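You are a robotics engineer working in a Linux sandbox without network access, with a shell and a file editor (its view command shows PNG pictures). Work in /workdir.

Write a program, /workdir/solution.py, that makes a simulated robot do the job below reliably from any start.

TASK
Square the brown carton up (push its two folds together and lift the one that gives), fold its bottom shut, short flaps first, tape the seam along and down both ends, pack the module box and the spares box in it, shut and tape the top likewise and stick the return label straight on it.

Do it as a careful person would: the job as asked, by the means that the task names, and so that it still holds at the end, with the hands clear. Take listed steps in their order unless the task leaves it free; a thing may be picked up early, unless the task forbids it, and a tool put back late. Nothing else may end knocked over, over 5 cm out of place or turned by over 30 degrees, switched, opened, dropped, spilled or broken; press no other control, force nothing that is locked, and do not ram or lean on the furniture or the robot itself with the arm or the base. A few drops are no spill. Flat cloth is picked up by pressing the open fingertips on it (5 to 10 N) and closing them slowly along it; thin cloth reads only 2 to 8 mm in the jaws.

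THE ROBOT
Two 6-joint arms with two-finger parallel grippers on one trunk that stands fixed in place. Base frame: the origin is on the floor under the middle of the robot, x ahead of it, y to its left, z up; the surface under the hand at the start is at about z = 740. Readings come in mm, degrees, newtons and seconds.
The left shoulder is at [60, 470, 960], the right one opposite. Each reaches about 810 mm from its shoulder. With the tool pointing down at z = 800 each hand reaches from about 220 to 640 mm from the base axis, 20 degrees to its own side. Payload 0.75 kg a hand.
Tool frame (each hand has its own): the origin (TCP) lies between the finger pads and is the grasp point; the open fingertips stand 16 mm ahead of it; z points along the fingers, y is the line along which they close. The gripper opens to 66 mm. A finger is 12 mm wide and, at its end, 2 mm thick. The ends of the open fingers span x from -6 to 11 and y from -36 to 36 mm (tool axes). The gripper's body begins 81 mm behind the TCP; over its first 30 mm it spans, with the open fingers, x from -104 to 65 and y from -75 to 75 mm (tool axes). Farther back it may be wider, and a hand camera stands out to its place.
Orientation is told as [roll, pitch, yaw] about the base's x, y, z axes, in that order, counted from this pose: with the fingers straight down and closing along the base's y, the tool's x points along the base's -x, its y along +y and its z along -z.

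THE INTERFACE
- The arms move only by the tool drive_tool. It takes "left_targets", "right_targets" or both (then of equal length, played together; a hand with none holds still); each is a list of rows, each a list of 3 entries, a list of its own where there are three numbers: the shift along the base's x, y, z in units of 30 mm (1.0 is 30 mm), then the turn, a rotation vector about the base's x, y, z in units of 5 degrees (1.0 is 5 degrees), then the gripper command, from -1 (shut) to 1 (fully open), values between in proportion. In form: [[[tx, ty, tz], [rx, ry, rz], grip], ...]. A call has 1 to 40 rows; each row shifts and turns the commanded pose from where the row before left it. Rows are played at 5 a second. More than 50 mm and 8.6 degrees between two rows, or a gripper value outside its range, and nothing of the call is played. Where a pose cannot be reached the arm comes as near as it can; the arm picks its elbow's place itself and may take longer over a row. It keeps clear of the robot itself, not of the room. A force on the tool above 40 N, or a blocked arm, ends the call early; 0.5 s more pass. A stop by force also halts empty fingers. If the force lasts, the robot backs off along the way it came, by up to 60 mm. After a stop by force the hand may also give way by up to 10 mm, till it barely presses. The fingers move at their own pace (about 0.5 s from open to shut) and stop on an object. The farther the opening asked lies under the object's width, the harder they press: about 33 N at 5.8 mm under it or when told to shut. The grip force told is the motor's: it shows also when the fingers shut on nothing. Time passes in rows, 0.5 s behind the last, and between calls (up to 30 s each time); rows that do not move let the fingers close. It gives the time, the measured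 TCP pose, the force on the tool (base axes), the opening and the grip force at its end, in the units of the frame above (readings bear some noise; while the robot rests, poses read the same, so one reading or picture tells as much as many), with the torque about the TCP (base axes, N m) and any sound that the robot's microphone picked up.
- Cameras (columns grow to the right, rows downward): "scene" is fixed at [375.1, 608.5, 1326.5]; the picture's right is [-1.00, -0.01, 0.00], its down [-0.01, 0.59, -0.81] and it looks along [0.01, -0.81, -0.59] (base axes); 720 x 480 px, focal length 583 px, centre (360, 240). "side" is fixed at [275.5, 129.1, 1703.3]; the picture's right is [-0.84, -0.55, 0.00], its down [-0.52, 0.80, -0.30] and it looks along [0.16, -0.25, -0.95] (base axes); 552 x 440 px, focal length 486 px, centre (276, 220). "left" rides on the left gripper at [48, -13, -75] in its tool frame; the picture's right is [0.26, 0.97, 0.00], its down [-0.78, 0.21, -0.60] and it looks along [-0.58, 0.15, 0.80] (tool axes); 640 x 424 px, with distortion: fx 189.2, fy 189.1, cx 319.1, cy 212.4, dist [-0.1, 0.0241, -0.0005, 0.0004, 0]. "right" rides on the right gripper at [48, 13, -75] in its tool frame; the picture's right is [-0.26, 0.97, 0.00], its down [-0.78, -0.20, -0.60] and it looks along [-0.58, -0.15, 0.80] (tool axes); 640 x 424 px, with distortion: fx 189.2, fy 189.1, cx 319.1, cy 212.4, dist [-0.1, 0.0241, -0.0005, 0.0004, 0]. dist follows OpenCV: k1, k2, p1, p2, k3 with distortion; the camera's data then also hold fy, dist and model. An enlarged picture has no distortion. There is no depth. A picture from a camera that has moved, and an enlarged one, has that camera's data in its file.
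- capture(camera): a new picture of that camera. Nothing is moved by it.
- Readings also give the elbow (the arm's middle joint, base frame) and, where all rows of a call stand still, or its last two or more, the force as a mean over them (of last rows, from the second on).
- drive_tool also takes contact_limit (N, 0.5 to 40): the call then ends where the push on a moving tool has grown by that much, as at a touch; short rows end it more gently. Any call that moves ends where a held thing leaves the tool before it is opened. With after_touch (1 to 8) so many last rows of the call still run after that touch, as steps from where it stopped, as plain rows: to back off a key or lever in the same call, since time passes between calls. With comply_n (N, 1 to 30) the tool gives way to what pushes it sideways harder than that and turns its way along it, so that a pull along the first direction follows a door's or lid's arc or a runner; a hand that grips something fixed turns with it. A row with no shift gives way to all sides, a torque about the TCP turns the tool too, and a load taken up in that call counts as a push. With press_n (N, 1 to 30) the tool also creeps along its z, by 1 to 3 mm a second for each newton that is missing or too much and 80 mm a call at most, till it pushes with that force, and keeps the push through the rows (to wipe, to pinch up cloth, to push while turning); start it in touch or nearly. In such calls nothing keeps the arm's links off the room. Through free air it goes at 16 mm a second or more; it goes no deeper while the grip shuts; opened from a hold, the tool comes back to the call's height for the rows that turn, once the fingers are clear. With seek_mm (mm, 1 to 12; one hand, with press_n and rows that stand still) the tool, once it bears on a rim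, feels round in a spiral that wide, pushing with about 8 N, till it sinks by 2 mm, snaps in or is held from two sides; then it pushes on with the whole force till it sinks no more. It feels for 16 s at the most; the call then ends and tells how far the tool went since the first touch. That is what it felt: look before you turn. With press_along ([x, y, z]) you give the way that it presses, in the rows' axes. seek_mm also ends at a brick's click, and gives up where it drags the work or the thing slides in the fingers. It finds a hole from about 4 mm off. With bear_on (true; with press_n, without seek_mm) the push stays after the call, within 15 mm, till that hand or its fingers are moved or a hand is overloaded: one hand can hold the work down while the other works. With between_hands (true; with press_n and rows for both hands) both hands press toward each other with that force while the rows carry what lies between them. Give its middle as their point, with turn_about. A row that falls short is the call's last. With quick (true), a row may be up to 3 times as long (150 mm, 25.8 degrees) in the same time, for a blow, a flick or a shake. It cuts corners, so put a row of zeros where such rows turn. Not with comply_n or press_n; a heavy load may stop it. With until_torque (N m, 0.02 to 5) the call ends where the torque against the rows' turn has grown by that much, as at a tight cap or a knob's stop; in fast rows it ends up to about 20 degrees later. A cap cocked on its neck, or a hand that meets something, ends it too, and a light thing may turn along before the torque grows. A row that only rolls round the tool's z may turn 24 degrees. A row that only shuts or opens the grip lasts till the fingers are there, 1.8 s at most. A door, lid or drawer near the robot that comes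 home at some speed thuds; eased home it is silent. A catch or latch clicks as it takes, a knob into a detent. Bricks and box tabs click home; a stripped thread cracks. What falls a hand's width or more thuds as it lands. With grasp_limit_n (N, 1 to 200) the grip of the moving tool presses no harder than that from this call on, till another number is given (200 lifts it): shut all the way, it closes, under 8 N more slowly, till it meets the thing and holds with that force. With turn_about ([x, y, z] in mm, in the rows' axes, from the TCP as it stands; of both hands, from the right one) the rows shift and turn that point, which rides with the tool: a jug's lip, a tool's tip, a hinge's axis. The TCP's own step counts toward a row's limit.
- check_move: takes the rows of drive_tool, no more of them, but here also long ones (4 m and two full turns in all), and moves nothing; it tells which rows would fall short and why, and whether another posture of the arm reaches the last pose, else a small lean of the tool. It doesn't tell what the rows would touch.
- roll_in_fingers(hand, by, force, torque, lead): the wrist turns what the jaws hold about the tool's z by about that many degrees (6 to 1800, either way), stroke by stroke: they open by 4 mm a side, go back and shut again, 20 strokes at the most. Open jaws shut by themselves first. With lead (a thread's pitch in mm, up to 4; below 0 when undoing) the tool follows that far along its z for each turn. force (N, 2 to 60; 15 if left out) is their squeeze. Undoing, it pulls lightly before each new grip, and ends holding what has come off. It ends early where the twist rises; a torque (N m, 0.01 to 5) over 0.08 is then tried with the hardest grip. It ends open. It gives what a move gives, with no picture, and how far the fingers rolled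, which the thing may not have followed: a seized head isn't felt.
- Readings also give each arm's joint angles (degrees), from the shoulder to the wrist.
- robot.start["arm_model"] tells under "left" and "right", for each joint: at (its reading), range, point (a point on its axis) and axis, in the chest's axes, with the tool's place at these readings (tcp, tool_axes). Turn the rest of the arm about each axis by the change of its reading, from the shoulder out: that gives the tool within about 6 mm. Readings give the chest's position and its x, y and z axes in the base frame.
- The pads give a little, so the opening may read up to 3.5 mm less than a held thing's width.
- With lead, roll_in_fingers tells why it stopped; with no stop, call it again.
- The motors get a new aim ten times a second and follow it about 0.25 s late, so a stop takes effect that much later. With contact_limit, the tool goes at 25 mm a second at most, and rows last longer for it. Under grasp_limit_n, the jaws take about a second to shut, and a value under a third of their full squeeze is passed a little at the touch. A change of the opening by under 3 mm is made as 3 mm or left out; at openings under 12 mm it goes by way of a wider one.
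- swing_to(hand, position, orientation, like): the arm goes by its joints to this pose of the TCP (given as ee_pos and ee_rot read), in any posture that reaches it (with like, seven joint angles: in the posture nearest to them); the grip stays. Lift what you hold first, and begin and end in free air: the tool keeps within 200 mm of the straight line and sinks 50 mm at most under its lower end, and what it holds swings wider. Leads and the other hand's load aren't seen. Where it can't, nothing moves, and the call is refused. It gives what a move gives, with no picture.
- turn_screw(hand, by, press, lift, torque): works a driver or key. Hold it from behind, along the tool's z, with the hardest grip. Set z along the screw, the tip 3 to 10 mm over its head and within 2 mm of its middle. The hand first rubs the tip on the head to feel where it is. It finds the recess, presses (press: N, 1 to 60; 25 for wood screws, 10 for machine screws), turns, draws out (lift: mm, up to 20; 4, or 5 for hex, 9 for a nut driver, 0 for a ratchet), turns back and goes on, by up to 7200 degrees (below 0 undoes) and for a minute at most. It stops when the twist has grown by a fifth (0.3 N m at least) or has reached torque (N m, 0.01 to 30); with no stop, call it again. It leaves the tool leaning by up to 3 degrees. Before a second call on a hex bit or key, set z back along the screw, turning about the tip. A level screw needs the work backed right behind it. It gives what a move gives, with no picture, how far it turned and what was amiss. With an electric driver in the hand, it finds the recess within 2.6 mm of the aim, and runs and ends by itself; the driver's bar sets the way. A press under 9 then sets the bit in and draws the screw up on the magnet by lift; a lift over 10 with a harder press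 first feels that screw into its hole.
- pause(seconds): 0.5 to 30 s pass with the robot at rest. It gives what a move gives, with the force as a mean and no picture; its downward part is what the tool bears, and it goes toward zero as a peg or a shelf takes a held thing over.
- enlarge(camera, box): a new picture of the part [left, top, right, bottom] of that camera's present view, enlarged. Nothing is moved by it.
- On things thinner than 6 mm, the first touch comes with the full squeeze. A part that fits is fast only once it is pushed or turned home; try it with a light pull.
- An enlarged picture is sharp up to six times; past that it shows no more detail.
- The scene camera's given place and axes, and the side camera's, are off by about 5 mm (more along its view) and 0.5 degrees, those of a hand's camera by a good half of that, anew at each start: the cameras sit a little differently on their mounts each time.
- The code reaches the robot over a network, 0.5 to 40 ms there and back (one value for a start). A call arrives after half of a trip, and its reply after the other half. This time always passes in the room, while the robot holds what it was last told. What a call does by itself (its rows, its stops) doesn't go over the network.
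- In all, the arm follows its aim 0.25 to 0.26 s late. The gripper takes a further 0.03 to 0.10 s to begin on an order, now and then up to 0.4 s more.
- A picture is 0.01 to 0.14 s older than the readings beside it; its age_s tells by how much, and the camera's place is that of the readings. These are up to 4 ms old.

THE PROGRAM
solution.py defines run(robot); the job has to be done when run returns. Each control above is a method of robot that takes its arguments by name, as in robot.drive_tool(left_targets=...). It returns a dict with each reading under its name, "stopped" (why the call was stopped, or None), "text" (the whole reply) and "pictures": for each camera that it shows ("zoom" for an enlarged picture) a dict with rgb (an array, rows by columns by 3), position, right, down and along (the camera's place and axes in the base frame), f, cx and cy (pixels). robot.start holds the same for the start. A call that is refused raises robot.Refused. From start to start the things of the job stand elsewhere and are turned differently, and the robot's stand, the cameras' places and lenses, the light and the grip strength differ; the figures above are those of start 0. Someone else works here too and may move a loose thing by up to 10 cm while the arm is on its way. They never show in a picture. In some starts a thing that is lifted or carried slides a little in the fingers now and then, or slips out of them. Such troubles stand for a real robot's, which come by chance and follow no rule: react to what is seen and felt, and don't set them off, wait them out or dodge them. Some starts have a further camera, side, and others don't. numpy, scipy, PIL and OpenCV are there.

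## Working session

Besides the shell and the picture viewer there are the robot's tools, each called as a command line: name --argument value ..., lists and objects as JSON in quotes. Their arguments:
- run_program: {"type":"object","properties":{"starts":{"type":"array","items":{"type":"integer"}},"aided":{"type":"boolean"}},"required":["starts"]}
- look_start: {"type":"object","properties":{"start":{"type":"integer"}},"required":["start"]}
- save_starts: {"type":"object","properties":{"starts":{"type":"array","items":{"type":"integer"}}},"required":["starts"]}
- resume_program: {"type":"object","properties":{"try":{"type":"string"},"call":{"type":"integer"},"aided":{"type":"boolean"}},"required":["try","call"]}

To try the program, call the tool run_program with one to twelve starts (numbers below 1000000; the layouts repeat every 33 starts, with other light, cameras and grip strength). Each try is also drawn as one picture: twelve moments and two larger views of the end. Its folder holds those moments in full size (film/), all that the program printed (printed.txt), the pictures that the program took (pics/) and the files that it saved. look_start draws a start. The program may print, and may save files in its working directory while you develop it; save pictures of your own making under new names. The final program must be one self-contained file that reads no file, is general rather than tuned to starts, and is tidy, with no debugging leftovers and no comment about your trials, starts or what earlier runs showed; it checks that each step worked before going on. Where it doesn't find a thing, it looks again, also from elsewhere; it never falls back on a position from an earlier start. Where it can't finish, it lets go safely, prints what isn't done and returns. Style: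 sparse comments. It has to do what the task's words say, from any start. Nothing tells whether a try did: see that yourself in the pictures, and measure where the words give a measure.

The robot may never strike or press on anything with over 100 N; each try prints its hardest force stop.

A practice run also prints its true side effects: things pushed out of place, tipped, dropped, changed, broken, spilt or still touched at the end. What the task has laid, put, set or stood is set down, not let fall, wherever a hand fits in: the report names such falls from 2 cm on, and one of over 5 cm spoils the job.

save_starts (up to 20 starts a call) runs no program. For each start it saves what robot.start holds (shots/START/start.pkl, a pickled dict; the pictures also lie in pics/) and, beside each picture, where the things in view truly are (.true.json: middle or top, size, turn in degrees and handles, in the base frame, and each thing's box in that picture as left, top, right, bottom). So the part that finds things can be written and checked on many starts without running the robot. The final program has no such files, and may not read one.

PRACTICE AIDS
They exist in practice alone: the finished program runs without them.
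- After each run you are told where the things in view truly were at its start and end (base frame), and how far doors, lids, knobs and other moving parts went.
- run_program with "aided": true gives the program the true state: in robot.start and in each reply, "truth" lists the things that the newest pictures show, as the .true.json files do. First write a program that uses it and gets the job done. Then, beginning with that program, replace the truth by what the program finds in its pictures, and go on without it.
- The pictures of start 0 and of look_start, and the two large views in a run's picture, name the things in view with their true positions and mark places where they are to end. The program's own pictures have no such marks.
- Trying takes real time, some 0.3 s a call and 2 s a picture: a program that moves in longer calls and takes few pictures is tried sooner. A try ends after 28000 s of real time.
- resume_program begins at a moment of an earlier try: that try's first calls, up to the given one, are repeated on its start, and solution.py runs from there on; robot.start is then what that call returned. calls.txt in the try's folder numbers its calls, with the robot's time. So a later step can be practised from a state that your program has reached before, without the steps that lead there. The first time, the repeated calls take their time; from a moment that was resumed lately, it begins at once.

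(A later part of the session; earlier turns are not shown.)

```bash
cd /workdir; cat src/job.py
```

```text
# ---------------------------------------------------------------- the job

SLACK = np.zeros(3)


def part(ways, i, j=None): return {h: way[i:j] for h, way in ways.items()}


class Job(Watcher):
    def __init__(self, robot):
        super().__init__(robot)
        self.label, self.held, self.hold, self.attempt = return_label(), None, None, 0
        self.fold_height, self.homes = 0.0, {}

    def grasp(self, h, thing, plan, width, idle=None, **limit):
        """Shut the fingers on a thing; the way that plan() gives comes down to the grasp in its third pose."""
        arm, way = self.arm[h], self.approach(thing, lambda: {h: plan()}, idle)[h]
        self.move(h, way[1], hold=1)
        self.settle(h, within=2)
        self.confirm(thing)
        self.move(h, way[2], step=8, hold=1)
        if norm(arm.miss()) > 7:
            raise Trouble(f'the fingers do not get down round the {thing.name}')
        self.move(h, grip=-1, rows=6, **limit)
        if abs(arm.width() - width) > 4:
            raise Trouble(f'the {thing.name} is not between the fingers')
        return way

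    def lift(self, h, thing, way, weight):
        self.held = h, thing, way[:3]
        self.away.append(thing)
        self.arm[h].bear(weight, at(inv(way[2]) @ thing.pose(), cloud(thing.local, 40)))
        self.move(h, way[1::-1], step=12, hold=1)

    def set_down(self, T):
        h, thing, _ = self.held
        arm = self.arm[h]
        self.move(h, up(T, 18), step=15)
        arm.bear()
        self.move(h, T, step=5, hold=1)
        if not arm.gripping() or arm.miss()[2] > 12:
            raise Trouble(f'the {thing.name} does not come down in its place')
        self.move(h, grip=min(1, arm.width() / 33 - 0.15), rows=4, grasp_limit_n=200)
        self.held = None
        self.away.remove(thing)
        self.move(h, up(T, 60), step=15)

    def put_back(self):
        h, _, way = self.held
        self.enter(**{h: way, other(h): [HOME[other(h)]]})
        self.set_down(way[2])

    def carry(self, h, thing, Q, target=None):
        """Bring a box to the pose Q, which rides with the thing `target` if there is one."""
        def plan():
            found = plan_carry(h, thing, Q, self.room(thing))
            if not found:
                raise Trouble(f'the {thing.name} is out of reach')
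            return found

        self.move(h, grip=1)
        way = self.grasp(h, thing, plan, thing.size[1] - 1, other(h), grasp_limit_n=18)
        self.lift(h, thing, way, 1.5)
        grip = inv(way[2]) @ thing.pose()
        Q = way[5] @ grip
        self.move(h, way[3:5], step=20, hold=1)
        if target:
            Q = inv(target.pose()) @ Q
            self.locate(target, self.looks())
            Q = target.pose() @ Q
        T = Q @ inv(self.in_hand(h, thing, grip, other(h)))
        self.move(h, up(T, max(way[4][2, 3] - T[2, 3], 30)))
        self.settle(h, within=2)
        self.set_down(T)
        thing.x = A([*Q[:2, 3], yaw_of(Q)])
        self.move(h, up(T, max(way[4][2, 3] - T[2, 3], 60)))

    def draw_out(self, thing):
        room = self.room(thing)
        h, Q = plan_drawing(thing, room, self.front)
        self.move(h, grip=-1)
        way = self.approach(thing, lambda: {h: drawing(h, thing, Q, room)}, other(h))[h]
        self.move(h, way[1], step=15)
        self.move(h, way[2], step=5)
        self.move(h, push=-5 * EZ, rows=2, hold=1)
        self.move(h, way[3], push=2 * unit(tip(way[3]) - tip(way[2])) - 5 * EZ, step=8, hold=1)
        self.move(h, [up(way[3], 15), way[4]], push=SLACK, step=15)
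        thing.x = np.r_[Q[:2, 3], thing.x[2]]
        self.find(thing)

    def park(self, thing, keep_out, wanted=None):
        if not graspable(thing, thing.pose(), self.room(thing), self.attempt):
            self.draw_out(thing)
        h, Q = plan_parking(thing, self.room(thing), keep_out, self.front, wanted)
        self.carry(h, thing, Q)
        self.find(thing)

    def clear_away(self, clouds, later=()):
        """Set the boxes aside that lie in the way of these clouds of points."""
        zone = Room(footprint(*clouds), [])
        for thing in self.boxes:
            if thing not in self.away and zone(at(thing.pose(), cloud(thing.local, 10))).min() < 12:
                self.park(thing, footprint(*clouds, *later))

    def drag(self, x):
        high = 140 * sd(self.wall_angle() - 1.5)
        self.go(gl=-1, gr=-1)
        ways = self.approach(self.carton, lambda: dragging(self.carton.pose(), place(x), self.room(self.carton), high))
        self.go(**{h: up(way[1], 14) for h, way in ways.items()}, step=15)
        self.go(**part(ways, 1, 2), step=6)
        self.go(fl=-5 * EZ, fr=-5 * EZ, rows=2, hold=1)
        ways = {h: [up(T, self.arm[h].miss()[2]) for T in way[1:-1]] for h, way in ways.items()}
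        self.go(**part(ways, 0, 1), **{'f' + h[0]: 2.5 * unit(tip(way[-1]) - tip(way[-2])) - 5 * EZ for h, way in ways.items()}, rows=2)
        self.go(**part(ways, 1), step=12, hold=1)
        self.go(**{h: up(arm.pose(), 60 + high) for h, arm in self.arm.items()}, fl=SLACK, fr=SLACK)
        self.carton = flat_carton(x)
        self.review()

    def make_room(self):
        for slack in (0, 2, 4, 6, 8):
            room, flat = self.room(self.carton, *self.boxes), flat_carton(self.carton.x[:3])
            plan = plan_squaring(flat, self.boxes, room, self.front, self.station, slack)
            if plan:
                x, clouds = plan
                tube = Tube('inverted', self.station, 90, [90] * 4)
                self.clear_away(clouds, flip_clouds(tube, *plan_flip(tube, room, self.front)))
                if (x == flat.x).all():
                    return
                self.drag(x)
        raise Trouble('there is no room to square the carton up')

    def wall_angle(self): return 1.5 if self.carton.state == 'flat' else self.carton.x[3]

    def square_up(self):
        if self.wall_angle() > 78 - self.attempt:
            return
        if self.wall_angle() < 15 or spare(squaring(self.carton.pose())) < 2:
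            self.make_room()
        carton, planned, a = self.carton, self.carton.x, self.wall_angle()
        self.go(gl=-1, gr=-1)
        self.approach(carton, lambda: squaring(carton.pose()))
        if norm(carton.x[:3] - planned[:3]) > 25:
            raise Trouble('the carton has moved')
        L, R = self.touch_folds(a)
        self.lift_fold(L, R, self.push_folds(R, a))
        self.carton = Tube('lying', carton.x, 85)
        self.review()
        if self.wall_angle() <= 77 - self.attempt:
            self.fold_height = max(self.fold_height - 1.5, -3)
            raise Trouble('the walls do not stand square')

    def touch_folds(self, a):
        """Set a fingertip against each fold; returns the carton's pose as each hand feels it."""
        C = self.carton.pose()
        self.go(left=at_left_fold(C, -110, 28), right=at_right_fold(C, 254, 22))
        self.settle(*HANDS)
        self.confirm(self.carton)
        self.go(left=at_left_fold(C, -109, 5), right=at_right_fold(C, 254, 5), step=4, hold=1)
        L = up(C, self.feel('left') - BENCH - 1.5)
        self.go(left=at_left_fold(L, -109, 1), fl=-8 * EZ)
        R = up(C, self.feel('right') - BENCH + self.fold_height) @ tf([-8, 0, 0])

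        def before_fold(d): return tf(d * C[:3, 0]) @ lifting(R, a)

        self.go(right=[before_fold(19), before_fold(16)], step=4 + a / 4, hold=1)
        self.settle('right', within=0.8)
        self.go(right=before_fold(11), step=3, hold=1)
        R = up(R, np.clip(-self.right.miss()[2], -3, 3))
        self.go(right=before_fold(0), step=4, hold=1)
        return L, R

    def push_folds(self, R, a):
        """Raise the right fold a little and push till it gives; returns the angle of the walls then."""
        def span(): return norm(tip(self.left.pose()) - tip(self.right.pose()))

        ex, b = R[:3, 0], min(a + 22, 90)
        self.go(fl=7 * ex - 8 * EZ, fr=10 * closing(R, a), rows=6, hold=1)
        before = span()
        self.go(right=arc(R, a, b), fr=10 * closing(R, b), step=5, hold=1)
        for force in (14, 18, 22, 26):
            if span() > before - 5:
                self.go(fl=0.75 * force * ex - 8 * EZ, fr=force * closing(R, b), rows=3, hold=1)
        if span() > before - 5:
            self.go(right=lifting(R, a), fl=SLACK, fr=SLACK, step=8)
            self.fold_height = min(self.fold_height + 1.5, 3)
            raise Trouble('the folds do not give')
        return b

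    def lift_fold(self, L, R, a):
        """From the upright on, the left hand is in the way, and the right one holds the carton by pressing down."""
        ex, b = R[:3, 0], min(a + 15, 92)
        self.go(right=arc(R, a, b), fr=11 * closing(R, b), fl=7 * ex - 8 * EZ, step=8)
        self.go(right=arc(R, b, 95), fr=9 * closing(R, 95), fl=6 * ex - 8 * EZ, step=10, hold=1)
        self.go(fr=-6 * ex - 18 * EZ, rows=3, hold=1)
        self.go(left=squaring(L)['left'][3:], fl=SLACK)
        self.go(right=arc(R, 95, OVERBEND), fr=-16 * EZ, step=8, hold=2)
        for force in (20, 24, 28):
            if tip(self.right.pose())[2] > at(R, right_fold(OVERBEND))[2] + 4:
                self.go(fr=-force * EZ, rows=2, hold=2)
        self.go(right=arc(R, OVERBEND, 115), fr=SLACK, step=10)
        self.go(right=arc(up(R, 2), 115, 88), step=10)
        self.go(right=up(self.right.goal, 12), step=4)
        self.go(right=tf(50 * ex + 60 * EZ) @ self.right.goal)

    def stand(self):
        tube, arm = self.carton, self.right
        if tube.state == 'lying':
            self.clear_away([tube_cloud(tube, standing(tube, self.station)[1])])
            self.go(gr=1)
            way = self.approach(tube, lambda: {'right': standing(tube, self.station)[0]}, 'left')['right']
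            self.go(right=way[1], step=15)
            self.settle('right')
            self.confirm(tube)
            self.go(right=way[2:4], step=12, hold=1)
            self.pinch('right')
            arm.bear(1.1, at(inv(way[3]), [tube.middle()[:3, 3]]))
            self.go(right=way[4:-2], step=15, hold=1)
            arm.bear()
            self.go(right=way[-2], step=5, hold=1)
            self.go(gr=-0.3, rows=4)
            self.go(right=way[-1], step=15)
            self.carton = Tube('inverted', landing(self.station), tube.x[3])
            self.find(self.carton)
        self.slide()

    def measure(self):
        if not self.locate(self.carton, self.looks()) and not self.attempt:
            raise Trouble('the carton is not where it should be')
        return self.carton.rim()

    def fold_short_flaps(self):
        """The right hand stays on both of them."""
        tube = self.carton

        def ways():
            U = tube.rim()
            return {'left': [up(short_left(U, -15), 70), short_left(U, -15), short_left(U, 105)],
                    'right': [up(short_right(U, -12), 50), short_right(U, -12), on_both_short(U)]}

        self.go(gl=-0.33, gr=1)
        way = self.approach(tube, ways)
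        self.confirm(tube)
        self.go(**part(way, 1, 2))
        U = tube.rim()
        ex = U[:3, 0]
        self.go(left=short_left(U, 0), right=short_right(U, 0), step=8)
        self.go(left=short_left(U, 15), right=short_right(U, 15), fl=4 * ex, fr=-4 * ex, step=5)
        self.go(left=[short_left(U, a) for a in range(30, 106, 15)], right=[short_right(U, a) for a in range(30, 106, 15)],
                fl=-5 * EZ, fr=-4 * EZ, step=10)
        self.go(right=on_both_short(U), step=6, hold=1)
        self.go(left=[short_left(U, 60), up(short_left(U, -15), 45)], fl=SLACK, fr=-10 * EZ, hold=1)
        tube.x[[3, 5, 7]] = 89, 100, 100
        if not self.locate(tube, self.looks()) or tube.x[3] < 80:
            tube.x[[3, 5, 7]] = 70, 0, 0
            raise Trouble('the short flaps have not gone in')

    def take_long_flap(self):
        """A twist bends the left flap over the short ones without pushing the carton away, and frees the right hand."""
        tube = self.carton
        U = tube.rim()
        way = creasing(U, min(tube.x[6], 57))
        self.enter(U[2, 3] + 20, left=way)
        self.go(gl=0.1 if tube.x[6] < 35 else -0.15, rows=2)
        self.go(left=way[1], step=15, hold=1)
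        self.pinch('left')
        self.go(left=way[2:8], fl=-5 * EZ, turn=4, hold=1)
        if self.right.push.any():
            self.go(right=up(self.right.goal, 110), fr=SLACK, step=15)
        self.go(left=way[8:], turn=4, hold=1)
        tube.x[5:] = 90, 57, 90

    def fold_long_flap(self, h):
        """The push is straight down, unless the other hand holds the carton."""
        tube, side, press = self.carton, -SIGN[h], self.arm[other(h)].push

        def on(a): return long_flap(tube.rim(), h, side, a)

        a = min(tube.x[5 + side], 75)
        self.move(h, grip=-1)
        self.enter(tube.rim()[2, 3] + 20, **{h: [back(on(a - 15), 65), on(a - 15), on(90)]})
        inward, a = -side * self.measure()[:3, 1] * press.any(), min(tube.x[5 + side], 75)
        self.move(h, on(a - 15))
        self.move(h, on(a), step=8)
        for b in (b for b in (-10, 15, 35, 52, 72, 90) if b > a + 5):
            force = min(1 + (b - a) / 4, 5 + b / 10) if b < 90 else 18
            self.move(h, on(b), push=force * (cd(b) * inward - sd(b) * EZ), step=6, hold=b // 90,
                      **{'f' + other(h)[0]: press - 0.7 * force * cd(b) * inward})
            if b > 70 and self.arm[h].miss()[2] > 8:
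                raise Trouble('a long flap does not go down')
        if self.arm[h].miss()[2] < -9:
            raise Trouble('the hand has slipped off a long flap')
        tube.x[5 + side] = 90

    def fold_long_flaps(self):
        """The left hand stays on both of them."""
        tube = self.carton
        self.fold_long_flap('right')
        if self.left.gripping():
            self.go(fl=SLACK)
            self.unpinch('left', grip=-0.35)
            self.go(left=up(self.left.goal, 45))
            tube.x[6] = 40
        self.fold_long_flap('left')
        U = tube.rim()
        one = self.left.goal
        self.go(left=up(one, 7), fl=SLACK, step=4)
        for share in (0.33, 0.67, 1):
            self.go(left=up(blend(one, on_both_long(U), share), 7), gl=2 * share - 1, step=8)
        self.go(left=on_both_long(U), fl=-14 * EZ, step=3, hold=1)
        self.go(right=up(self.right.goal, 100), fr=SLACK)
        tube.x[3:] = 90
        self.stand_by('right', tube)
        self.carton = self.likeliest(self.looks(), [tube, *variants(tube)]) or tube
        if min(self.carton.x[[4, 6]]) < 75 or self.left.miss()[2] > 10:
            raise Trouble('a long flap stands open')

    def shove_gun(self, x):
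        self.go(gr=0.5)
        way = self.grasp('right', self.gun, lambda: shoving_gun(self.gun.pose(), place(x), self.room(self.gun)), 21)
        self.go(right=way[3], step=8, turn=2, hold=1)
        self.gun.x = x
        self.go(gr=0.5, rows=4)
        self.go(right=way[4], step=15)

    def take_gun(self):
        """A gun that lies too near the trunk or the carton is slid away first."""
        gun = self.gun

        def plan():
            if gun_ease(gun.x, self.carton) < 1:
                raise Trouble('the tape gun is hard to reach')
            return reaching_gun(gun.pose())

        if gun_ease(gun.x, self.carton) < 4:
            self.shove_gun(plan_gun(gun, self.homes.setdefault(gun.name, gun.x), self.carton, self.room(gun)))
        self.go(gr=0.5)
        self.lift('right', gun, self.grasp('right', gun, plan, 21), 4.5)

    def return_gun(self):
        """If the gun was slid away or has slipped from the hand, it goes back to its place."""
        gun = self.gun
        for _ in range(3 * (gun.name in self.homes)):
            self.find(gun)
            off = gun.x - self.homes[gun.name]
            if norm(off[:2]) > 25 or abs(wrap(off[2])) > 12:
                self.shove_gun(self.homes[gun.name])
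            else:
                break

    def tape(self):
        """Roll the tape up one end, along the seam and down the other end; tells whether it was heard to run so."""
        U = self.carton.rim()
        grip = self.in_hand('right', self.gun, inv(gun_grip()))

        def T(*p): return rolling(U, *p) @ inv(grip)
        def aside(z): return U @ tool([-70, 55, z], -50, 45)

        self.enter(right=[T(*p) for p in TAPE_PASS])
        grip = self.in_hand('right', self.gun, grip, 'left', 'scene')
        if self.gun.match < 0.5 and self.attempt < 2:
            raise Trouble('the tape gun has turned in the fingers')
        ex, self.right.point = U[:3, 0], at(grip, ROLLER + [0, 0, 29])
        self.go(right=T(132, -37, 35))
        self.settle('right')
        self.go(right=T(115, -37, 35), step=5)
        self.listen()
        self.go(fr=-6 * ex, fl=4 * ex - 14 * EZ, rows=4, hold=1)
        self.go(right=T(115, -4, 35), step=6)
        self.go(right=T(114, 22, 30), fr=SLACK, fl=-14 * EZ, step=4)
        near = self.listen()
        self.go(right=[T(92, 22, 22), T(90, 12, 20)], step=6)
        self.go(fr=-7 * EZ, rows=3, hold=1)
        self.go(right=T(25, 12, 10), fr=-2 * ex - 7 * EZ, step=8, hold=1)
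        self.go(left=up(self.left.goal, 30), fl=SLACK, step=10)
        self.go(left=aside(35), gl=0)
        self.go(left=aside(3.5), step=8)
        self.go(fl=-16 * EZ, rows=3, hold=1)
        self.go(right=[T(-50, 12, -20), T(-90, 12, -44)], step=8, hold=1)
        self.go(right=[T(-112, 15, -50), T(-124, 3, -55), T(-124, -14, -58)], fr=SLACK, fl=-3 * ex - 16 * EZ, step=5, hold=1)
        along = self.listen()
        self.go(right=T(-115, -14, -58), fr=6 * ex, rows=4, hold=1)
        self.go(right=T(-115, -45, -58), step=5, hold=1)
        self.go(right=T(-140, -45, -58), fr=SLACK, step=8)
        far = self.listen()
        self.right.point = TIP
        self.go(right=[T(-140, 50, -25), T(0, 70, 0)], step=20)
        return all('rip' in sound for sound in (near, along, far)) and ('snap' not in along or self.carton.taped)

    def seal(self):
        if max(self.carton.x[[4, 6]]) < 75:
            self.slide()
            if self.carton.x[3] < 80:
                self.bend(132, 0)
                self.slide()
            if max(self.carton.x[[4, 6]]) < 41:
                self.fold_short_flaps()
            self.take_long_flap()
        self.fold_long_flaps()
        self.take_gun()
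        whole = self.tape()
        self.go(left=up(self.left.goal, 15), fl=SLACK, step=5)
        self.go(left=back(up(self.left.goal, 15), 70))
        self.put_back()
        self.review()
        if min(self.carton.x[[4, 6]]) < 78:
            raise Trouble('the tape does not hold the flaps')
        self.carton = Tube(self.carton.state, self.carton.x, 90, [90] * 4, taped=True)
        if not whole:
            raise Trouble('the tape has not run from end to end')

    def turn_over(self):
        tube = self.carton
        if tube.state == 'upright':
            return
        x, sense = plan_flip(tube, self.room(tube, *self.boxes), self.front)
        self.clear_away(flip_clouds(tube, x, sense))
        self.go(gl=1, gr=1)
        ways = self.approach(tube, lambda: flipping(tube.x, x, sense)[0])
        path = flipping(tube.x, x, sense)[1]

        def squeeze(i, force=7): return {'f' + h[0]: -SIGN[h] * force * path[i][:3, :3] @ DIAGONAL for h in HANDS}

        self.go(**part(ways, 1, 2))
        self.settle(*HANDS)
        self.confirm(tube)
        self.go(**part(ways, 2, 3), step=6)
        self.go(**squeeze(0), rows=4, hold=1)
        self.go(**part(ways, 3, 5), step=15)
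        self.go(**part(ways, 5, 14), **squeeze(11))
        self.go(**part(ways, 14, -3), **squeeze(-1), hold=1)
        self.go(**part(ways, -3, -2), step=6, hold=1)
        self.carton = Tube('upright', x)
        self.go(**squeeze(0, 0), rows=3)
        self.go(**part(ways, -2, -1), step=10)
        self.go(**part(ways, -1))
        self.find(self.carton)

    def pinch(self, *hands):
        self.go(**{'g' + h[0]: -1 for h in hands}, rows=4)
        if not all(1 < self.arm[h].width() < 6 for h in hands):
            raise Trouble('the card is not between the fingers')

    def unpinch(self, *hands, grip=0.1):
        self.go(**{'g' + h[0]: grip for h in hands}, rows=3)
        self.go(**{h: back(self.arm[h].goal, 60) for h in hands})

    def slide(self):
        """Draw the open carton to the station, if it is not there."""
        tube = self.carton
        for _ in range(3):
            tube.face(self.station[2])
            wide = max(tube.x[[4, 6]]) < 35
            shift, turn = (32, 12) if not wide else (12, 6) if self.attempt else (20, 9)
            if norm(tube.x[:2] - self.station[:2]) < shift and abs(tube.x[2] - self.station[2]) < turn:
                return
            self.clear_away([tube_cloud(tube, [tube.middle(), tube.middle([*self.station, 90])])])
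            h = max(HANDS, key=lambda h: min(spare(sliding(tube, self.station, h)), 10) + (h == 'right') * (3 if wide else -3))
            self.move(h, grip=0.2 if wide else -0.1)
            way = self.approach(tube, lambda: sliding(tube, self.station, h), other(h))[h]
            self.move(h, way[1], step=15, hold=1)
            self.pinch(h)
            self.move(h, way[2:], step=20, hold=1)
            tube.x[:3] = self.station
            self.unpinch(h, grip=0.1 if wide else -0.35)
            self.find(tube)
        raise Trouble('the carton does not come along')

    def bend(self, walls, flaps):
        """Bend the walls or the long flaps to these angles, and let them spring back."""
        tube = self.carton
        self.go(gl=0.2, gr=0.2)
        ways = self.approach(tube, lambda: bending(tube, walls, flaps))
        self.go(**part(ways, 1, 2), step=15, hold=1)
        self.pinch(*HANDS)
        self.go(**part(ways, 2), hold=1)
        self.go(**{h: way[-2:-5:-1] for h, way in ways.items()})
        tube.x[[3, 4, 6]] = min(walls, 90), 0.45 * flaps, 0.45 * flaps
        self.unpinch(*HANDS)
        self.find(tube)

    def open_up(self):
        self.slide()
        self.bend(90, -60)
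        self.slide()

    def pack(self, thing):
        tube = self.carton
        Q = up(tube.pose(), 7 + sum(t.size[2] for t in self.boxes if t in self.away))

        def plan(P=None, margin=0): return plan_carry('right', thing, Q, self.room(thing), P, margin)

        self.find(thing)
        if (np.abs(at(inv(Q), thing.pose()[:3, 3]))[:2] > [100, 70]).any():
            if not plan(margin=min(3 * self.attempt, 6)):
                self.park(thing, 0 * self.unknown, plan)
            self.carry('right', thing, Q, tube)
        self.away.append(thing)

    def peel(self):
        feeder = self.feeder
        self.find(feeder)
        hold = label_hold(up(feeder.pose(), 75), label_place(self.carton.rim()))
        self.go(gl=-0.2)
        way = self.approach(feeder, lambda: {'left': peeling(up(feeder.pose(), 75), hold)}, 'right')['left']
        self.go(left=way[1])
        self.settle('left')
        self.confirm(feeder)
        self.go(left=way[2], step=8, hold=1)
        self.go(gl=-1, rows=4)
        self.go(left=way[3], step=4, hold=1)
        self.go(left=way[4], step=6, hold=1)
        self.go(left=way[5], step=15, hold=1)
        paper = at(feeder.pose(), np.insert(border(0, (50, 84)), 2, 75, axis=1))[None]
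        if np.median([(v.shows(paper) @ colours('white', 'grey')).mean() for v in self.looks()]) > 0.7:
            raise Trouble('the label has stayed on the feeder')
        self.hold = hold

    def pat(self, Q, *places):
        self.go(gr=0.1)
        self.enter(Q[2, 3], right=[over_label(Q, places[0], 60), over_label(Q, places[-1], 0)])
        for y in places:
            self.go(right=over_label(Q, y, 15), step=15)
            self.go(right=over_label(Q, y, 3), step=6)
            self.go(fr=-6 * EZ, rows=2, hold=1)
            self.go(right=up(self.right.goal, 12), fr=SLACK)

    def lay_label(self):
        tube, hold, grip = self.carton, self.hold, label_grip(self.hold)
        self.left.bear(0, at(grip, cloud(self.label.local, 30)))
        way = self.approach(tube, lambda: {'left': laying(label_place(tube.rim()), hold)}, 'right')['left']
        self.left.bear()
        Q = label_place(tube.rim())
        self.go(left=up(way[1], 14))
        slip = grip @ inv(self.in_hand('left', self.label, grip, 'right', 'scene'))
        self.go(left=up(way[1], 14) @ slip)
        self.settle('left')
        self.go(left=[T @ slip for T in way[1:]], step=4, hold=1)
        self.pat(Q, 40, 15)
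        self.hold = None
        self.go(left=on_label(Q, -35, 14, hold, 62) @ slip, gl=-0.6, rows=4)
        self.go(left=on_label(Q, -70, 14, hold, 62) @ slip, step=5, hold=1)
        self.go(left=on_label(Q, -120, 80, hold, 62))

    def stick(self):
        tube = self.carton
        if self.hold:
            self.lay_label()
        Q = label_place(tube.rim())
        self.pat(Q, -10, -30, -44)
        self.go(right=over_label(Q, -44, 90))
        self.find(tube)
        label = return_label(Q[2, 3] + 0.5 - BENCH, [*Q[:2, 3], yaw_of(Q)])
        if not self.locate(label, self.looks(), 80):
            raise Trouble('the label is not to be seen on the carton')
        if abs(wrap(label.x[2] - tube.x[2], 90)) > 6:
            print('Not done: the label is not straight')

    def let_go(self):
        """Release what is pinched, draw the hands back, and put back what has been taken up."""
        keep = self.held[0] if self.held else 'left' if self.hold else None
        pressing = [h for h, arm in self.arm.items() if arm.goal[2, 2] < -0.6 and not arm.gripping()]
        for h, arm in self.arm.items():
            arm.relax()
            arm.point = TIP
            if h != keep or self.held and not arm.gripping():
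                arm.bear()
            if h != keep and arm.gripping():
                self.move(h, grip=min(1, arm.width() / 33 - 0.3), rows=3, grasp_limit_n=200)
        for h, arm in self.arm.items():
            with suppress(Trouble):
                away = EZ if h in pressing else np.maximum(-arm.goal[:3, 2], [-1, -1, 0.5])
                self.move(h, tf(50 * away) @ arm.goal, step=12, hold=1)
        if self.held and self.arm[keep].gripping():
            self.put_back()
        elif self.held:
            lost, self.held = self.held[1], None
            self.homes.setdefault(lost.name, lost.x)
            self.away.remove(lost)
            self.move(keep, grip=1, grasp_limit_n=200)

    def steps(self):
        return [('finding the things', self.survey), ('squaring the carton up', self.square_up), ('standing it on end', self.stand),
                ('shutting and taping its bottom', self.seal), ('turning it over', self.turn_over), ('spreading its flaps', self.open_up),
                *((f'packing the {thing.name}', lambda thing=thing: self.pack(thing)) for thing in self.boxes),
                ('shutting and taping its top', self.seal), ('peeling the label off', self.peel), ('sticking it on', self.stick),
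                ('putting the tape gun back', self.return_gun)]


def run(robot):
    job = Job(robot)
    steps = job.steps()
    for i, (what, step) in enumerate(steps):
        for job.attempt in range(8):
            try:
                if job.attempt:
                    job.let_go()
                if job.attempt and i:
                    job.review()
                step()
                break
            except Trouble as why:
                print(f'Trouble with {what}: {why}')
        else:
            with suppress(Trouble):
                job.let_go()
            print('Not done:', ', '.join(what for what, _ in steps[i:]))
            return
```

```bash
cd /workdir; cat src/arm.py src/know.py
```

```text
# ---------------------------------------------------------------- moving the arms

HOME = {h: tool([400, -330 * SIGN[h], 990], 0) for h in HANDS}


class Arm:
    """One arm. `goal` is where the tool should truly be, `aim` is what the motors were told for that."""

    def __init__(self, side, reply):
        self.side, self.reply = side, reply
        self.camera, self.offset, self.foot = Camera(side), np.zeros(6), np.eye(4)
        self.bias, self.trim, self.way = np.zeros(6), np.zeros(6), np.zeros(6)
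        self.push, self.point, self.load = np.zeros(3), TIP, (0, np.zeros(3))
        self.grip, self.adrift, self.outline = 1.0, False, OUTLINE
        self.q = self.joints()
        self.goal = self.pose()
        self.aim = tf(self.goal[:3, 3] + [1, 0, 7.5], DOWN)

    def read(self):
        R = Rotation.from_euler('xyz', self.reply[self.side + '_ee_rot'], degrees=True).as_matrix()
        return tf(self.reply[self.side + '_ee_pos'], R @ DOWN)

    def joints(self):
        rough = np.delete(A(self.reply[self.side + '_joint angles'], float), 2)
        q = follow(self.side, self.read(), rough)
        return q if q is not None and np.abs(q - rough).max() < 0.5 else rough

    def reach(self, q): return self.foot @ fk(self.side, q)
    def pose(self): return self.reach(self.joints() + self.offset)
    def width(self): return self.reply[self.side + '_gripper_width']
    def force(self): return self.reply[self.side + '_contact_force']
    def gripping(self): return self.width() > 33 * (1 + self.grip) + 1
    def miss(self): return tip(self.pose()) - tip(self.goal)

    def bear(self, weight=0.0, points=np.zeros((0, 3))):
        """Allow for a held thing, given by points in the tool's frame."""
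        self.load, self.outline = (weight, points.sum(0) / max(len(points), 1)), np.vstack([OUTLINE, points])

    def angles(self, T, near=None):
        q = follow(self.side, inv(self.foot) @ T, self.q if near is None else near)
        if q is None:
            raise Trouble(f'the {self.side} arm does not reach that far')
        return q

    def calibrate(self):
        self.q = self.q + self.camera.error[:6] - self.offset
        self.offset, self.foot = self.camera.error[:6].copy(), foot(self.side, self.camera.error)
        self.goal = self.reach(self.q)

    def aim_for(self, q):
        ahead = lead(self.side, q, self.push, self.point, self.load) + FRICTION * self.way + self.bias + self.trim
        return fk(self.side, q - self.offset + ahead)

    def vet(self, way):
        q = self.q
        for T in way:
            q, last = self.angles(T, q), q
            if min((q - LIMITS[0]).min(), (LIMITS[1] - q).min()) < 0 or np.abs(q - last).max() > 45:
                raise Trouble(f'the {self.side} arm is at the end of a joint')

    def advance(self, T, push):
        q = self.angles(T)
        self.way = np.clip(self.way + (q - self.q) / 0.2, -1, 1)
        self.q, self.goal, self.push = q, T, push
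        return self.aim_for(q)

    def relax(self):
        """Take the place where the tool is for its goal."""
        self.q = self.joints() + self.offset
        self.goal, self.push, self.way, self.trim = self.pose(), np.zeros(3), np.zeros(6), np.zeros(6)

    def restart(self):
        """Carry on from where a stopped call has left the arm."""
        self.relax()
        self.aim, self.adrift = self.aim_for(self.q), True

    def correct(self, gain):
        """Learn from the miss at rest in free air; returns what is left of it, joint by joint."""
        e = self.angles(self.goal) - self.angles(self.pose())
        if self.adrift:
            self.aim, self.adrift = fk(self.side, self.angles(self.foot @ self.aim) - e), False
            return 0 * e
        if abs(self.q[4]) > 20:
            self.bias += gain * np.clip(e, -1, 1)
        return e


class Arms:
    def __init__(self, robot):
        self.robot, self.scene, self.heard = robot, Camera('scene'), ''
        self.arm = {h: Arm(h, robot.start) for h in HANDS}
        self.left, self.right = self.arm['left'], self.arm['right']

    def call(self, name, **args):
        try:
            reply = getattr(self.robot, name)(**args)
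        except self.robot.Refused as why:
            raise Trouble(f'{name} was refused: {why}')
        if 'left_ee_pos' in reply:
            self.left.reply = self.right.reply = reply
        self.heard += str(reply.get('heard') or '')
        return reply

    def go(self, left=None, right=None, gl=None, gr=None, fl=None, fr=None, step=30.0, turn=6.0, rows=1, hold=0, **more):
        """Move through the poses given for each hand, with grips gl, gr, while the pushes change to fl, fr."""
        ways, pushes = {}, {}
        for arm, way, grip, push in zip((self.left, self.right), (left, right), (gl, gr), (fl, fr)):
            if way is not None or grip is not None or push is not None:
                ways[arm] = [arm.goal] + (way if isinstance(way, list) else [arm.goal if way is None else way])
                pushes[arm] = arm.push, arm.push if push is None else A(push, float)
                arm.grip = arm.grip if grip is None else grip
        poses = []
        for i in range(max(map(len, ways.values())) - 1):
            legs = {arm: (way[min(i, len(way) - 1)], way[min(i + 1, len(way) - 1)]) for arm, way in ways.items()}
            n = max(max(rows, norm(b[:3, 3] - a[:3, 3]) / step, norm(turn_between(a, b)) / turn) for a, b in legs.values())
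            n = int(np.ceil(n - 1e-6))
            poses += [{arm: blend(a, b, (j + 1) / n) for arm, (a, b) in legs.items()} for j in range(n)]
        steps = [{arm: (T, pushes[arm][0] + (pushes[arm][1] - pushes[arm][0]) * (i + 1) / len(poses))
                  for arm, T in row.items()} for i, row in enumerate(poses)]
        for arm in ways:
            arm.vet([row[arm] for row in poses])
        played = [r for row in steps + steps[-1:] * hold for r in self.rows(row)]
        for i in range(0, len(played), 40):
            targets = {arm.side + '_targets': [row[arm] for row in played[i:i + 40]] for arm in ways}
            self.check(self.call('drive_tool', **targets, **more), ways)

    @staticmethod
    def rows(row):
        """A stretched arm goes slowly, as the drag in its joints reads as a great force."""
        moves, n = {}, 1
        for arm, (T, push) in row.items():
            q, aim = arm.q, arm.advance(T, push)
            d, r = aim[:3, 3] - arm.aim[:3, 3], turn_between(arm.aim, aim)
            haste = np.abs(arm.q - q)[:3].max() / np.interp(q[2], [50, 85], [1.5, 6])
            moves[arm], arm.aim, n = (d, r), aim, max(n, int(max(norm(d) / 49, norm(r) / 8.4, haste)) + 1)
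        return [{arm: [(d / 30 / n).tolist(), (r / 5 / n).tolist(), float(arm.grip)] for arm, (d, r) in moves.items()}] * n

    def check(self, reply, arms):
        if reply['stopped']:
            self.left.restart()
            self.right.restart()
            raise Trouble(reply['stopped'])
        if 'out of reach' in reply['text']:
            far = max(norm(arm.miss()) for arm in arms) > 12
            for arm in arms:
                arm.restart()
            if far:
                raise Trouble('an arm fell short of its goal')
        for arm in arms:
            arm.q = follow(arm.side, inv(arm.foot) @ arm.goal, arm.joints() + arm.offset)

    def move(self, h, way=None, grip=None, push=None, **more):
        self.go(**{h: way, 'g' + h[0]: grip, 'f' + h[0]: push}, **more)

    def hop(self, arm, q):
        """A short move by the joints, for where the wrist passes its singular posture."""
        arm.way = np.zeros(6)
        T = arm.aim_for(q)
        angles = Rotation.from_matrix(T[:3, :3] @ DOWN).as_euler('xyz', degrees=True)
        reply = self.call('swing_to', hand=arm.side, position=T[:3, 3].tolist(), orientation=angles.tolist(),
                          like=np.insert(q - arm.offset, 2, 0).tolist())
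        arm.aim, arm.goal, arm.q = T, arm.reach(q), q
        self.check(reply, [arm])

    def route(self, h, way, floor):
        """Joint angles over all things, or above `floor`, to the start of the way, in the wrist posture that suits all of it."""
        arm = self.arm[h]
        way = [inv(arm.foot) @ T for T in way]
        spare, flip = ease(h, way)
        if spare < 1:
            raise Trouble(f'the {h} arm cannot get there')
        return swing(h, arm.q, ik(h, way[0], flip), self.room().floor if floor is None else lambda P: floor, arm.outline)

    def apart(self, **paths):
        """The gap between what the arms sweep on these routes; an arm without one stands still."""
        return gap(*(arm_cloud(h, [*paths[h][::2], paths[h][-1]] if h in paths else [arm.q], arm.outline) for h, arm in self.arm.items()))

    def enter(self, floor=None, **ways):
        """Go to the start of each hand's way: together, one after the other, or with one hand making way first."""
        paths = {h: self.route(h, way, floor) for h, way in ways.items()}
        if len(paths) > 1 and self.apart(**paths) < 40:
            ends = {h: Q[-1:] for h, Q in paths.items()}
            gaps = {h: min(self.apart(**{h: paths[h]}), self.apart(**{**paths, h: ends[h]})) for h in HANDS}
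            h = max(HANDS, key=gaps.get)
            if gaps[h] < min(35, self.apart() - 5, self.apart(**ends) - 5):
                home = {h: self.route(h, [HOME[h]], None) for h in HANDS}
                h = max(HANDS, key=lambda h: self.apart(**{h: home[h]}))
                self.travel({h: home[h]})
                h, floor = other(h), None
            for h in (h, other(h)):
                self.travel({h: self.route(h, ways[h], floor)})
        else:
            self.travel(paths)

    def travel(self, paths):
        rest = {}
        for h, Q in paths.items():
            arm = self.arm[h]
            arm.trim = np.zeros(6)
            if Q[0, 4] * Q[-1, 4] < 0 or np.abs(Q[:, 4]).min() < 4:
                near = np.flatnonzero(np.abs(Q[:, 4]) < 10)
                i, j = near[0], min(near[-1] + 1, len(Q) - 1)
                if i:
                    self.move(h, [arm.reach(q) for q in Q[:i]])
                self.hop(arm, Q[j])
                Q = Q[j:]
            rest[h] = [arm.reach(q) for q in Q]
        self.go(**rest, hold=1)
        for h in paths:
            self.arm[h].correct(0.15)

    def settle(self, *hands, within=1.2):
        """Trim the aim till the hands rest on their goals."""
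        for _ in range(3):
            off = [arm for arm in map(self.arm.get, hands)
                   if max(norm(arm.miss()), norm(turn_between(arm.goal, arm.pose()))) > within]
            if not off:
                return
            for arm in off:
                e = np.clip(arm.correct(0), -3, 3)
                turning = np.abs(e) > 0.12
                arm.trim += e * np.where(turning & (e * arm.way < 0), 0.5, 1)
                arm.way = np.where(turning, np.sign(e), arm.way)
            self.go(**{arm.side: arm.goal for arm in off}, hold=1)

    def feel(self, h):
        """Lower the fingertips till they bear on something; returns their height there."""
        arm = self.arm[h]
        free, friction = arm.miss()[2], arm.force()[2]
        for _ in range(12 if free < 10 else 0):
            self.move(h, up(arm.goal, -1.5), hold=1)
            if arm.miss()[2] > free + (1.6 if arm.force()[2] > friction + 3 else 3):
                return tip(arm.pose())[2]
        raise Trouble(f'the {h} hand does not find the bench')

    def listen(self):
        """The sounds since the last time of listening."""
        heard, self.heard = self.heard, ''
        return heard

    def look(self, h):
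        picture, arm = self.call('capture', camera=h)['pictures'][h], self.arm.get(h)
        return View(picture, arm.camera, arm.joints(), arm.read()) if arm else View(picture, self.scene)


# ---------------------------------------------------------------- keeping track of things

SURVEY = [(((400, 220), 400, -10, 10, 0), ((380, -200), 400, 20, 10, 0)),
          (((400, 120), 400, -40, 25, 80), ((400, -170), 400, 80, 30, 50)),
          (((420, 100), 400, -10, 30, -70), ((400, -170), 380, 100, 35, -70)),
          (((400, -80), 400, -90, 30, -90), ((460, -480), 360, 0, 8, 0)),
          (((400, -120), 400, -80, 35, 0), ((450, -450), 380, -10, 25, 90)),
          (((400, -80), 380, -100, 40, 110), ((400, -300), 400, 100, 30, 150)),
          (((350, 20), 330, -50, 5, 90), ((400, -350), 380, 60, 35, 0))]


class Watcher(Arms):
    def __init__(self, robot):
        super().__init__(robot)
        self.carton, self.gun, self.feeder = flat_carton(), tape_gun(), label_feeder()
        self.boxes = [box('module box', 'pink', (160, 52, 30)), box('spares box', 'green', (95, 50, 32))]
        self.away = []

    def things(self, *without):
        gone = [t.name for t in (*without, *self.away)]
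        return [t for t in (self.carton, *self.boxes, self.gun, self.feeder) if t.name not in gone]

    def room(self, *without): return Room(self.unknown, self.things(*without))
    def looks(self): return [self.look(camera) for camera in (*HANDS, 'scene')]

    def tour(self, floor=None, higher=0):
        views = []
        for i, pair in enumerate(SURVEY):
            self.enter(floor, **{h: [eye([*p, BENCH + higher], *r)] for h, (p, *r) in zip(HANDS, pair)})
            views += self.looks() if i in (1, 3) else [self.look(h) for h in HANDS]
        return views

    def survey(self):
        """Find all things, and from them what is amiss in the arms and cameras."""
        cameras, things = [self.left.camera, self.right.camera, self.scene], self.things()
        for higher in (0, 50):
            views = self.tour(920, higher)
            for camera in cameras:
                camera.balance([v.rgb for v in views if v.camera is camera])
            align(views, things[:4])
            for thing in things:
                thing.x, thing.match = spot(views, thing)
            if min(t.match for t in things) > 0.35:
                fit(views, things, cameras)
                if min(t.match for t in things) > 0.5:
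                    break
        else:
            raise Trouble(f'the {min(things, key=lambda t: t.match).name} is not to be seen')
        for arm in self.arm.values():
            arm.calibrate()
        self.front, self.unknown = heights(views, things)
        self.station = plan_station(self.room(self.carton, *self.boxes), self.front)

    def locate(self, thing, views, within=130):
        """Fit the thing to these views, from its last place and else from where it is spotted; tells if it was seen."""
        old, results = thing.x, []
        for afresh in (False, True):
            if afresh:
                x, share = spot(views, thing, old, within)
                if share < 0.35:
                    break
                thing.x = np.r_[x[:2], old[2] + wrap(x[2] - old[2], thing.period), old[3:]]
            fit(views, [thing], others=self.things(thing))
            results.append((thing.support * thing.match, thing.match, thing.x))
            if thing.match > 0.8:
                break
        thing.score, thing.match, x = max(results, key=lambda r: r[0])
        thing.x = x if thing.match > 0.5 else old
        return thing.match > 0.5

    def likeliest(self, views, variants, within=130):
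        """The variant of a thing that fits best, if any does; the first is the one expected."""
        found = [t for t in variants if self.locate(t, views, within)]
        return max(found, key=lambda t: t.score * (1.1 if t is variants[0] else 1), default=None)

    def lookout(self, h, thing, avoid=None):
        return easiest(h, lookouts(h, thing.faces(thing.x).mean((0, 1))), 12, self.room(), avoid)

    def stand_by(self, h, thing, way=()):
        """Bring that hand where it sees the thing and leaves the other one free to go its way."""
        busy = self.arm[other(h)]
        self.enter(**{h: self.lookout(h, thing, swept(busy.side, way or [busy.goal], busy.outline))})

    def find(self, thing, *variants):
        """Look for a thing from both sides, and else everywhere; returns the variant of it that fits best."""
        h = HANDS[int(thing.x[1] > 0)]
        first = self.lookout(h, thing)
        self.enter(**{h: first, other(h): self.lookout(other(h), thing, swept(h, first))})
        for within in (250, 999):
            found = self.likeliest(self.looks() if within < 999 else self.tour(higher=70), [thing, *variants], within)
            if found:
                return found
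        raise Trouble(f'the {thing.name} is not to be seen')

    def review(self):
        """See which state the carton is in."""
        seen = self.find(self.carton, *variants(self.carton))
        self.carton = flat_carton(seen.x[:3]) if seen.state == 'lying' and seen.x[3] < 7 else seen

    def confirm(self, thing):
        """A last look before the hand touches the thing."""
        old = thing.x
        if self.locate(thing, self.looks()) and norm(thing.x[:3] - old[:3]) > 10:
            raise Trouble(f'the {thing.name} has moved')
        thing.x = old

    def approach(self, thing, plan, idle=None):
        """Go to the start of the ways that plan() gives, and from there plan again with a new look at the thing."""
        ways = plan()
        for i in range(4):
            x, taken = thing.x, dict(ways)
            if idle:
                busy = self.arm[other(idle)]
                taken[idle] = self.lookout(idle, thing, swept(busy.side, ways[busy.side], busy.outline))
            self.enter(**taken)
            if not self.locate(thing, self.looks()):
                self.find(thing)
            elif norm(thing.x[:3] - x[:3]) < 2 * i:
                thing.x = x
                return ways
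            ways = plan()
            if all(norm(way[0][:3, 3] - self.arm[h].goal[:3, 3]) < 25 and norm(turn_between(way[0], self.arm[h].goal)) < 14
                   for h, way in ways.items()):
                self.enter(0, **ways)
                return ways
        raise Trouble(f'the {thing.name} does not stay in one place')

    def in_hand(self, h, thing, grip, *cameras):
        """The thing's pose in the tool's frame, from the expected one."""
        views = [self.look(camera) for camera in (h, *cameras)]
        guesses = [Held(thing, views[0].hand(), grip, pitch) for pitch in (0, -9, 9)]
        for held in guesses:
            fit(views, [held], others=self.things())
        held = max(guesses, key=lambda t: t.support * t.match * (1.1 if t is guesses[0] else 1))
        thing.match = held.match
        return inv(held.hand) @ held.pose() if held.match > 0.5 else grip
```

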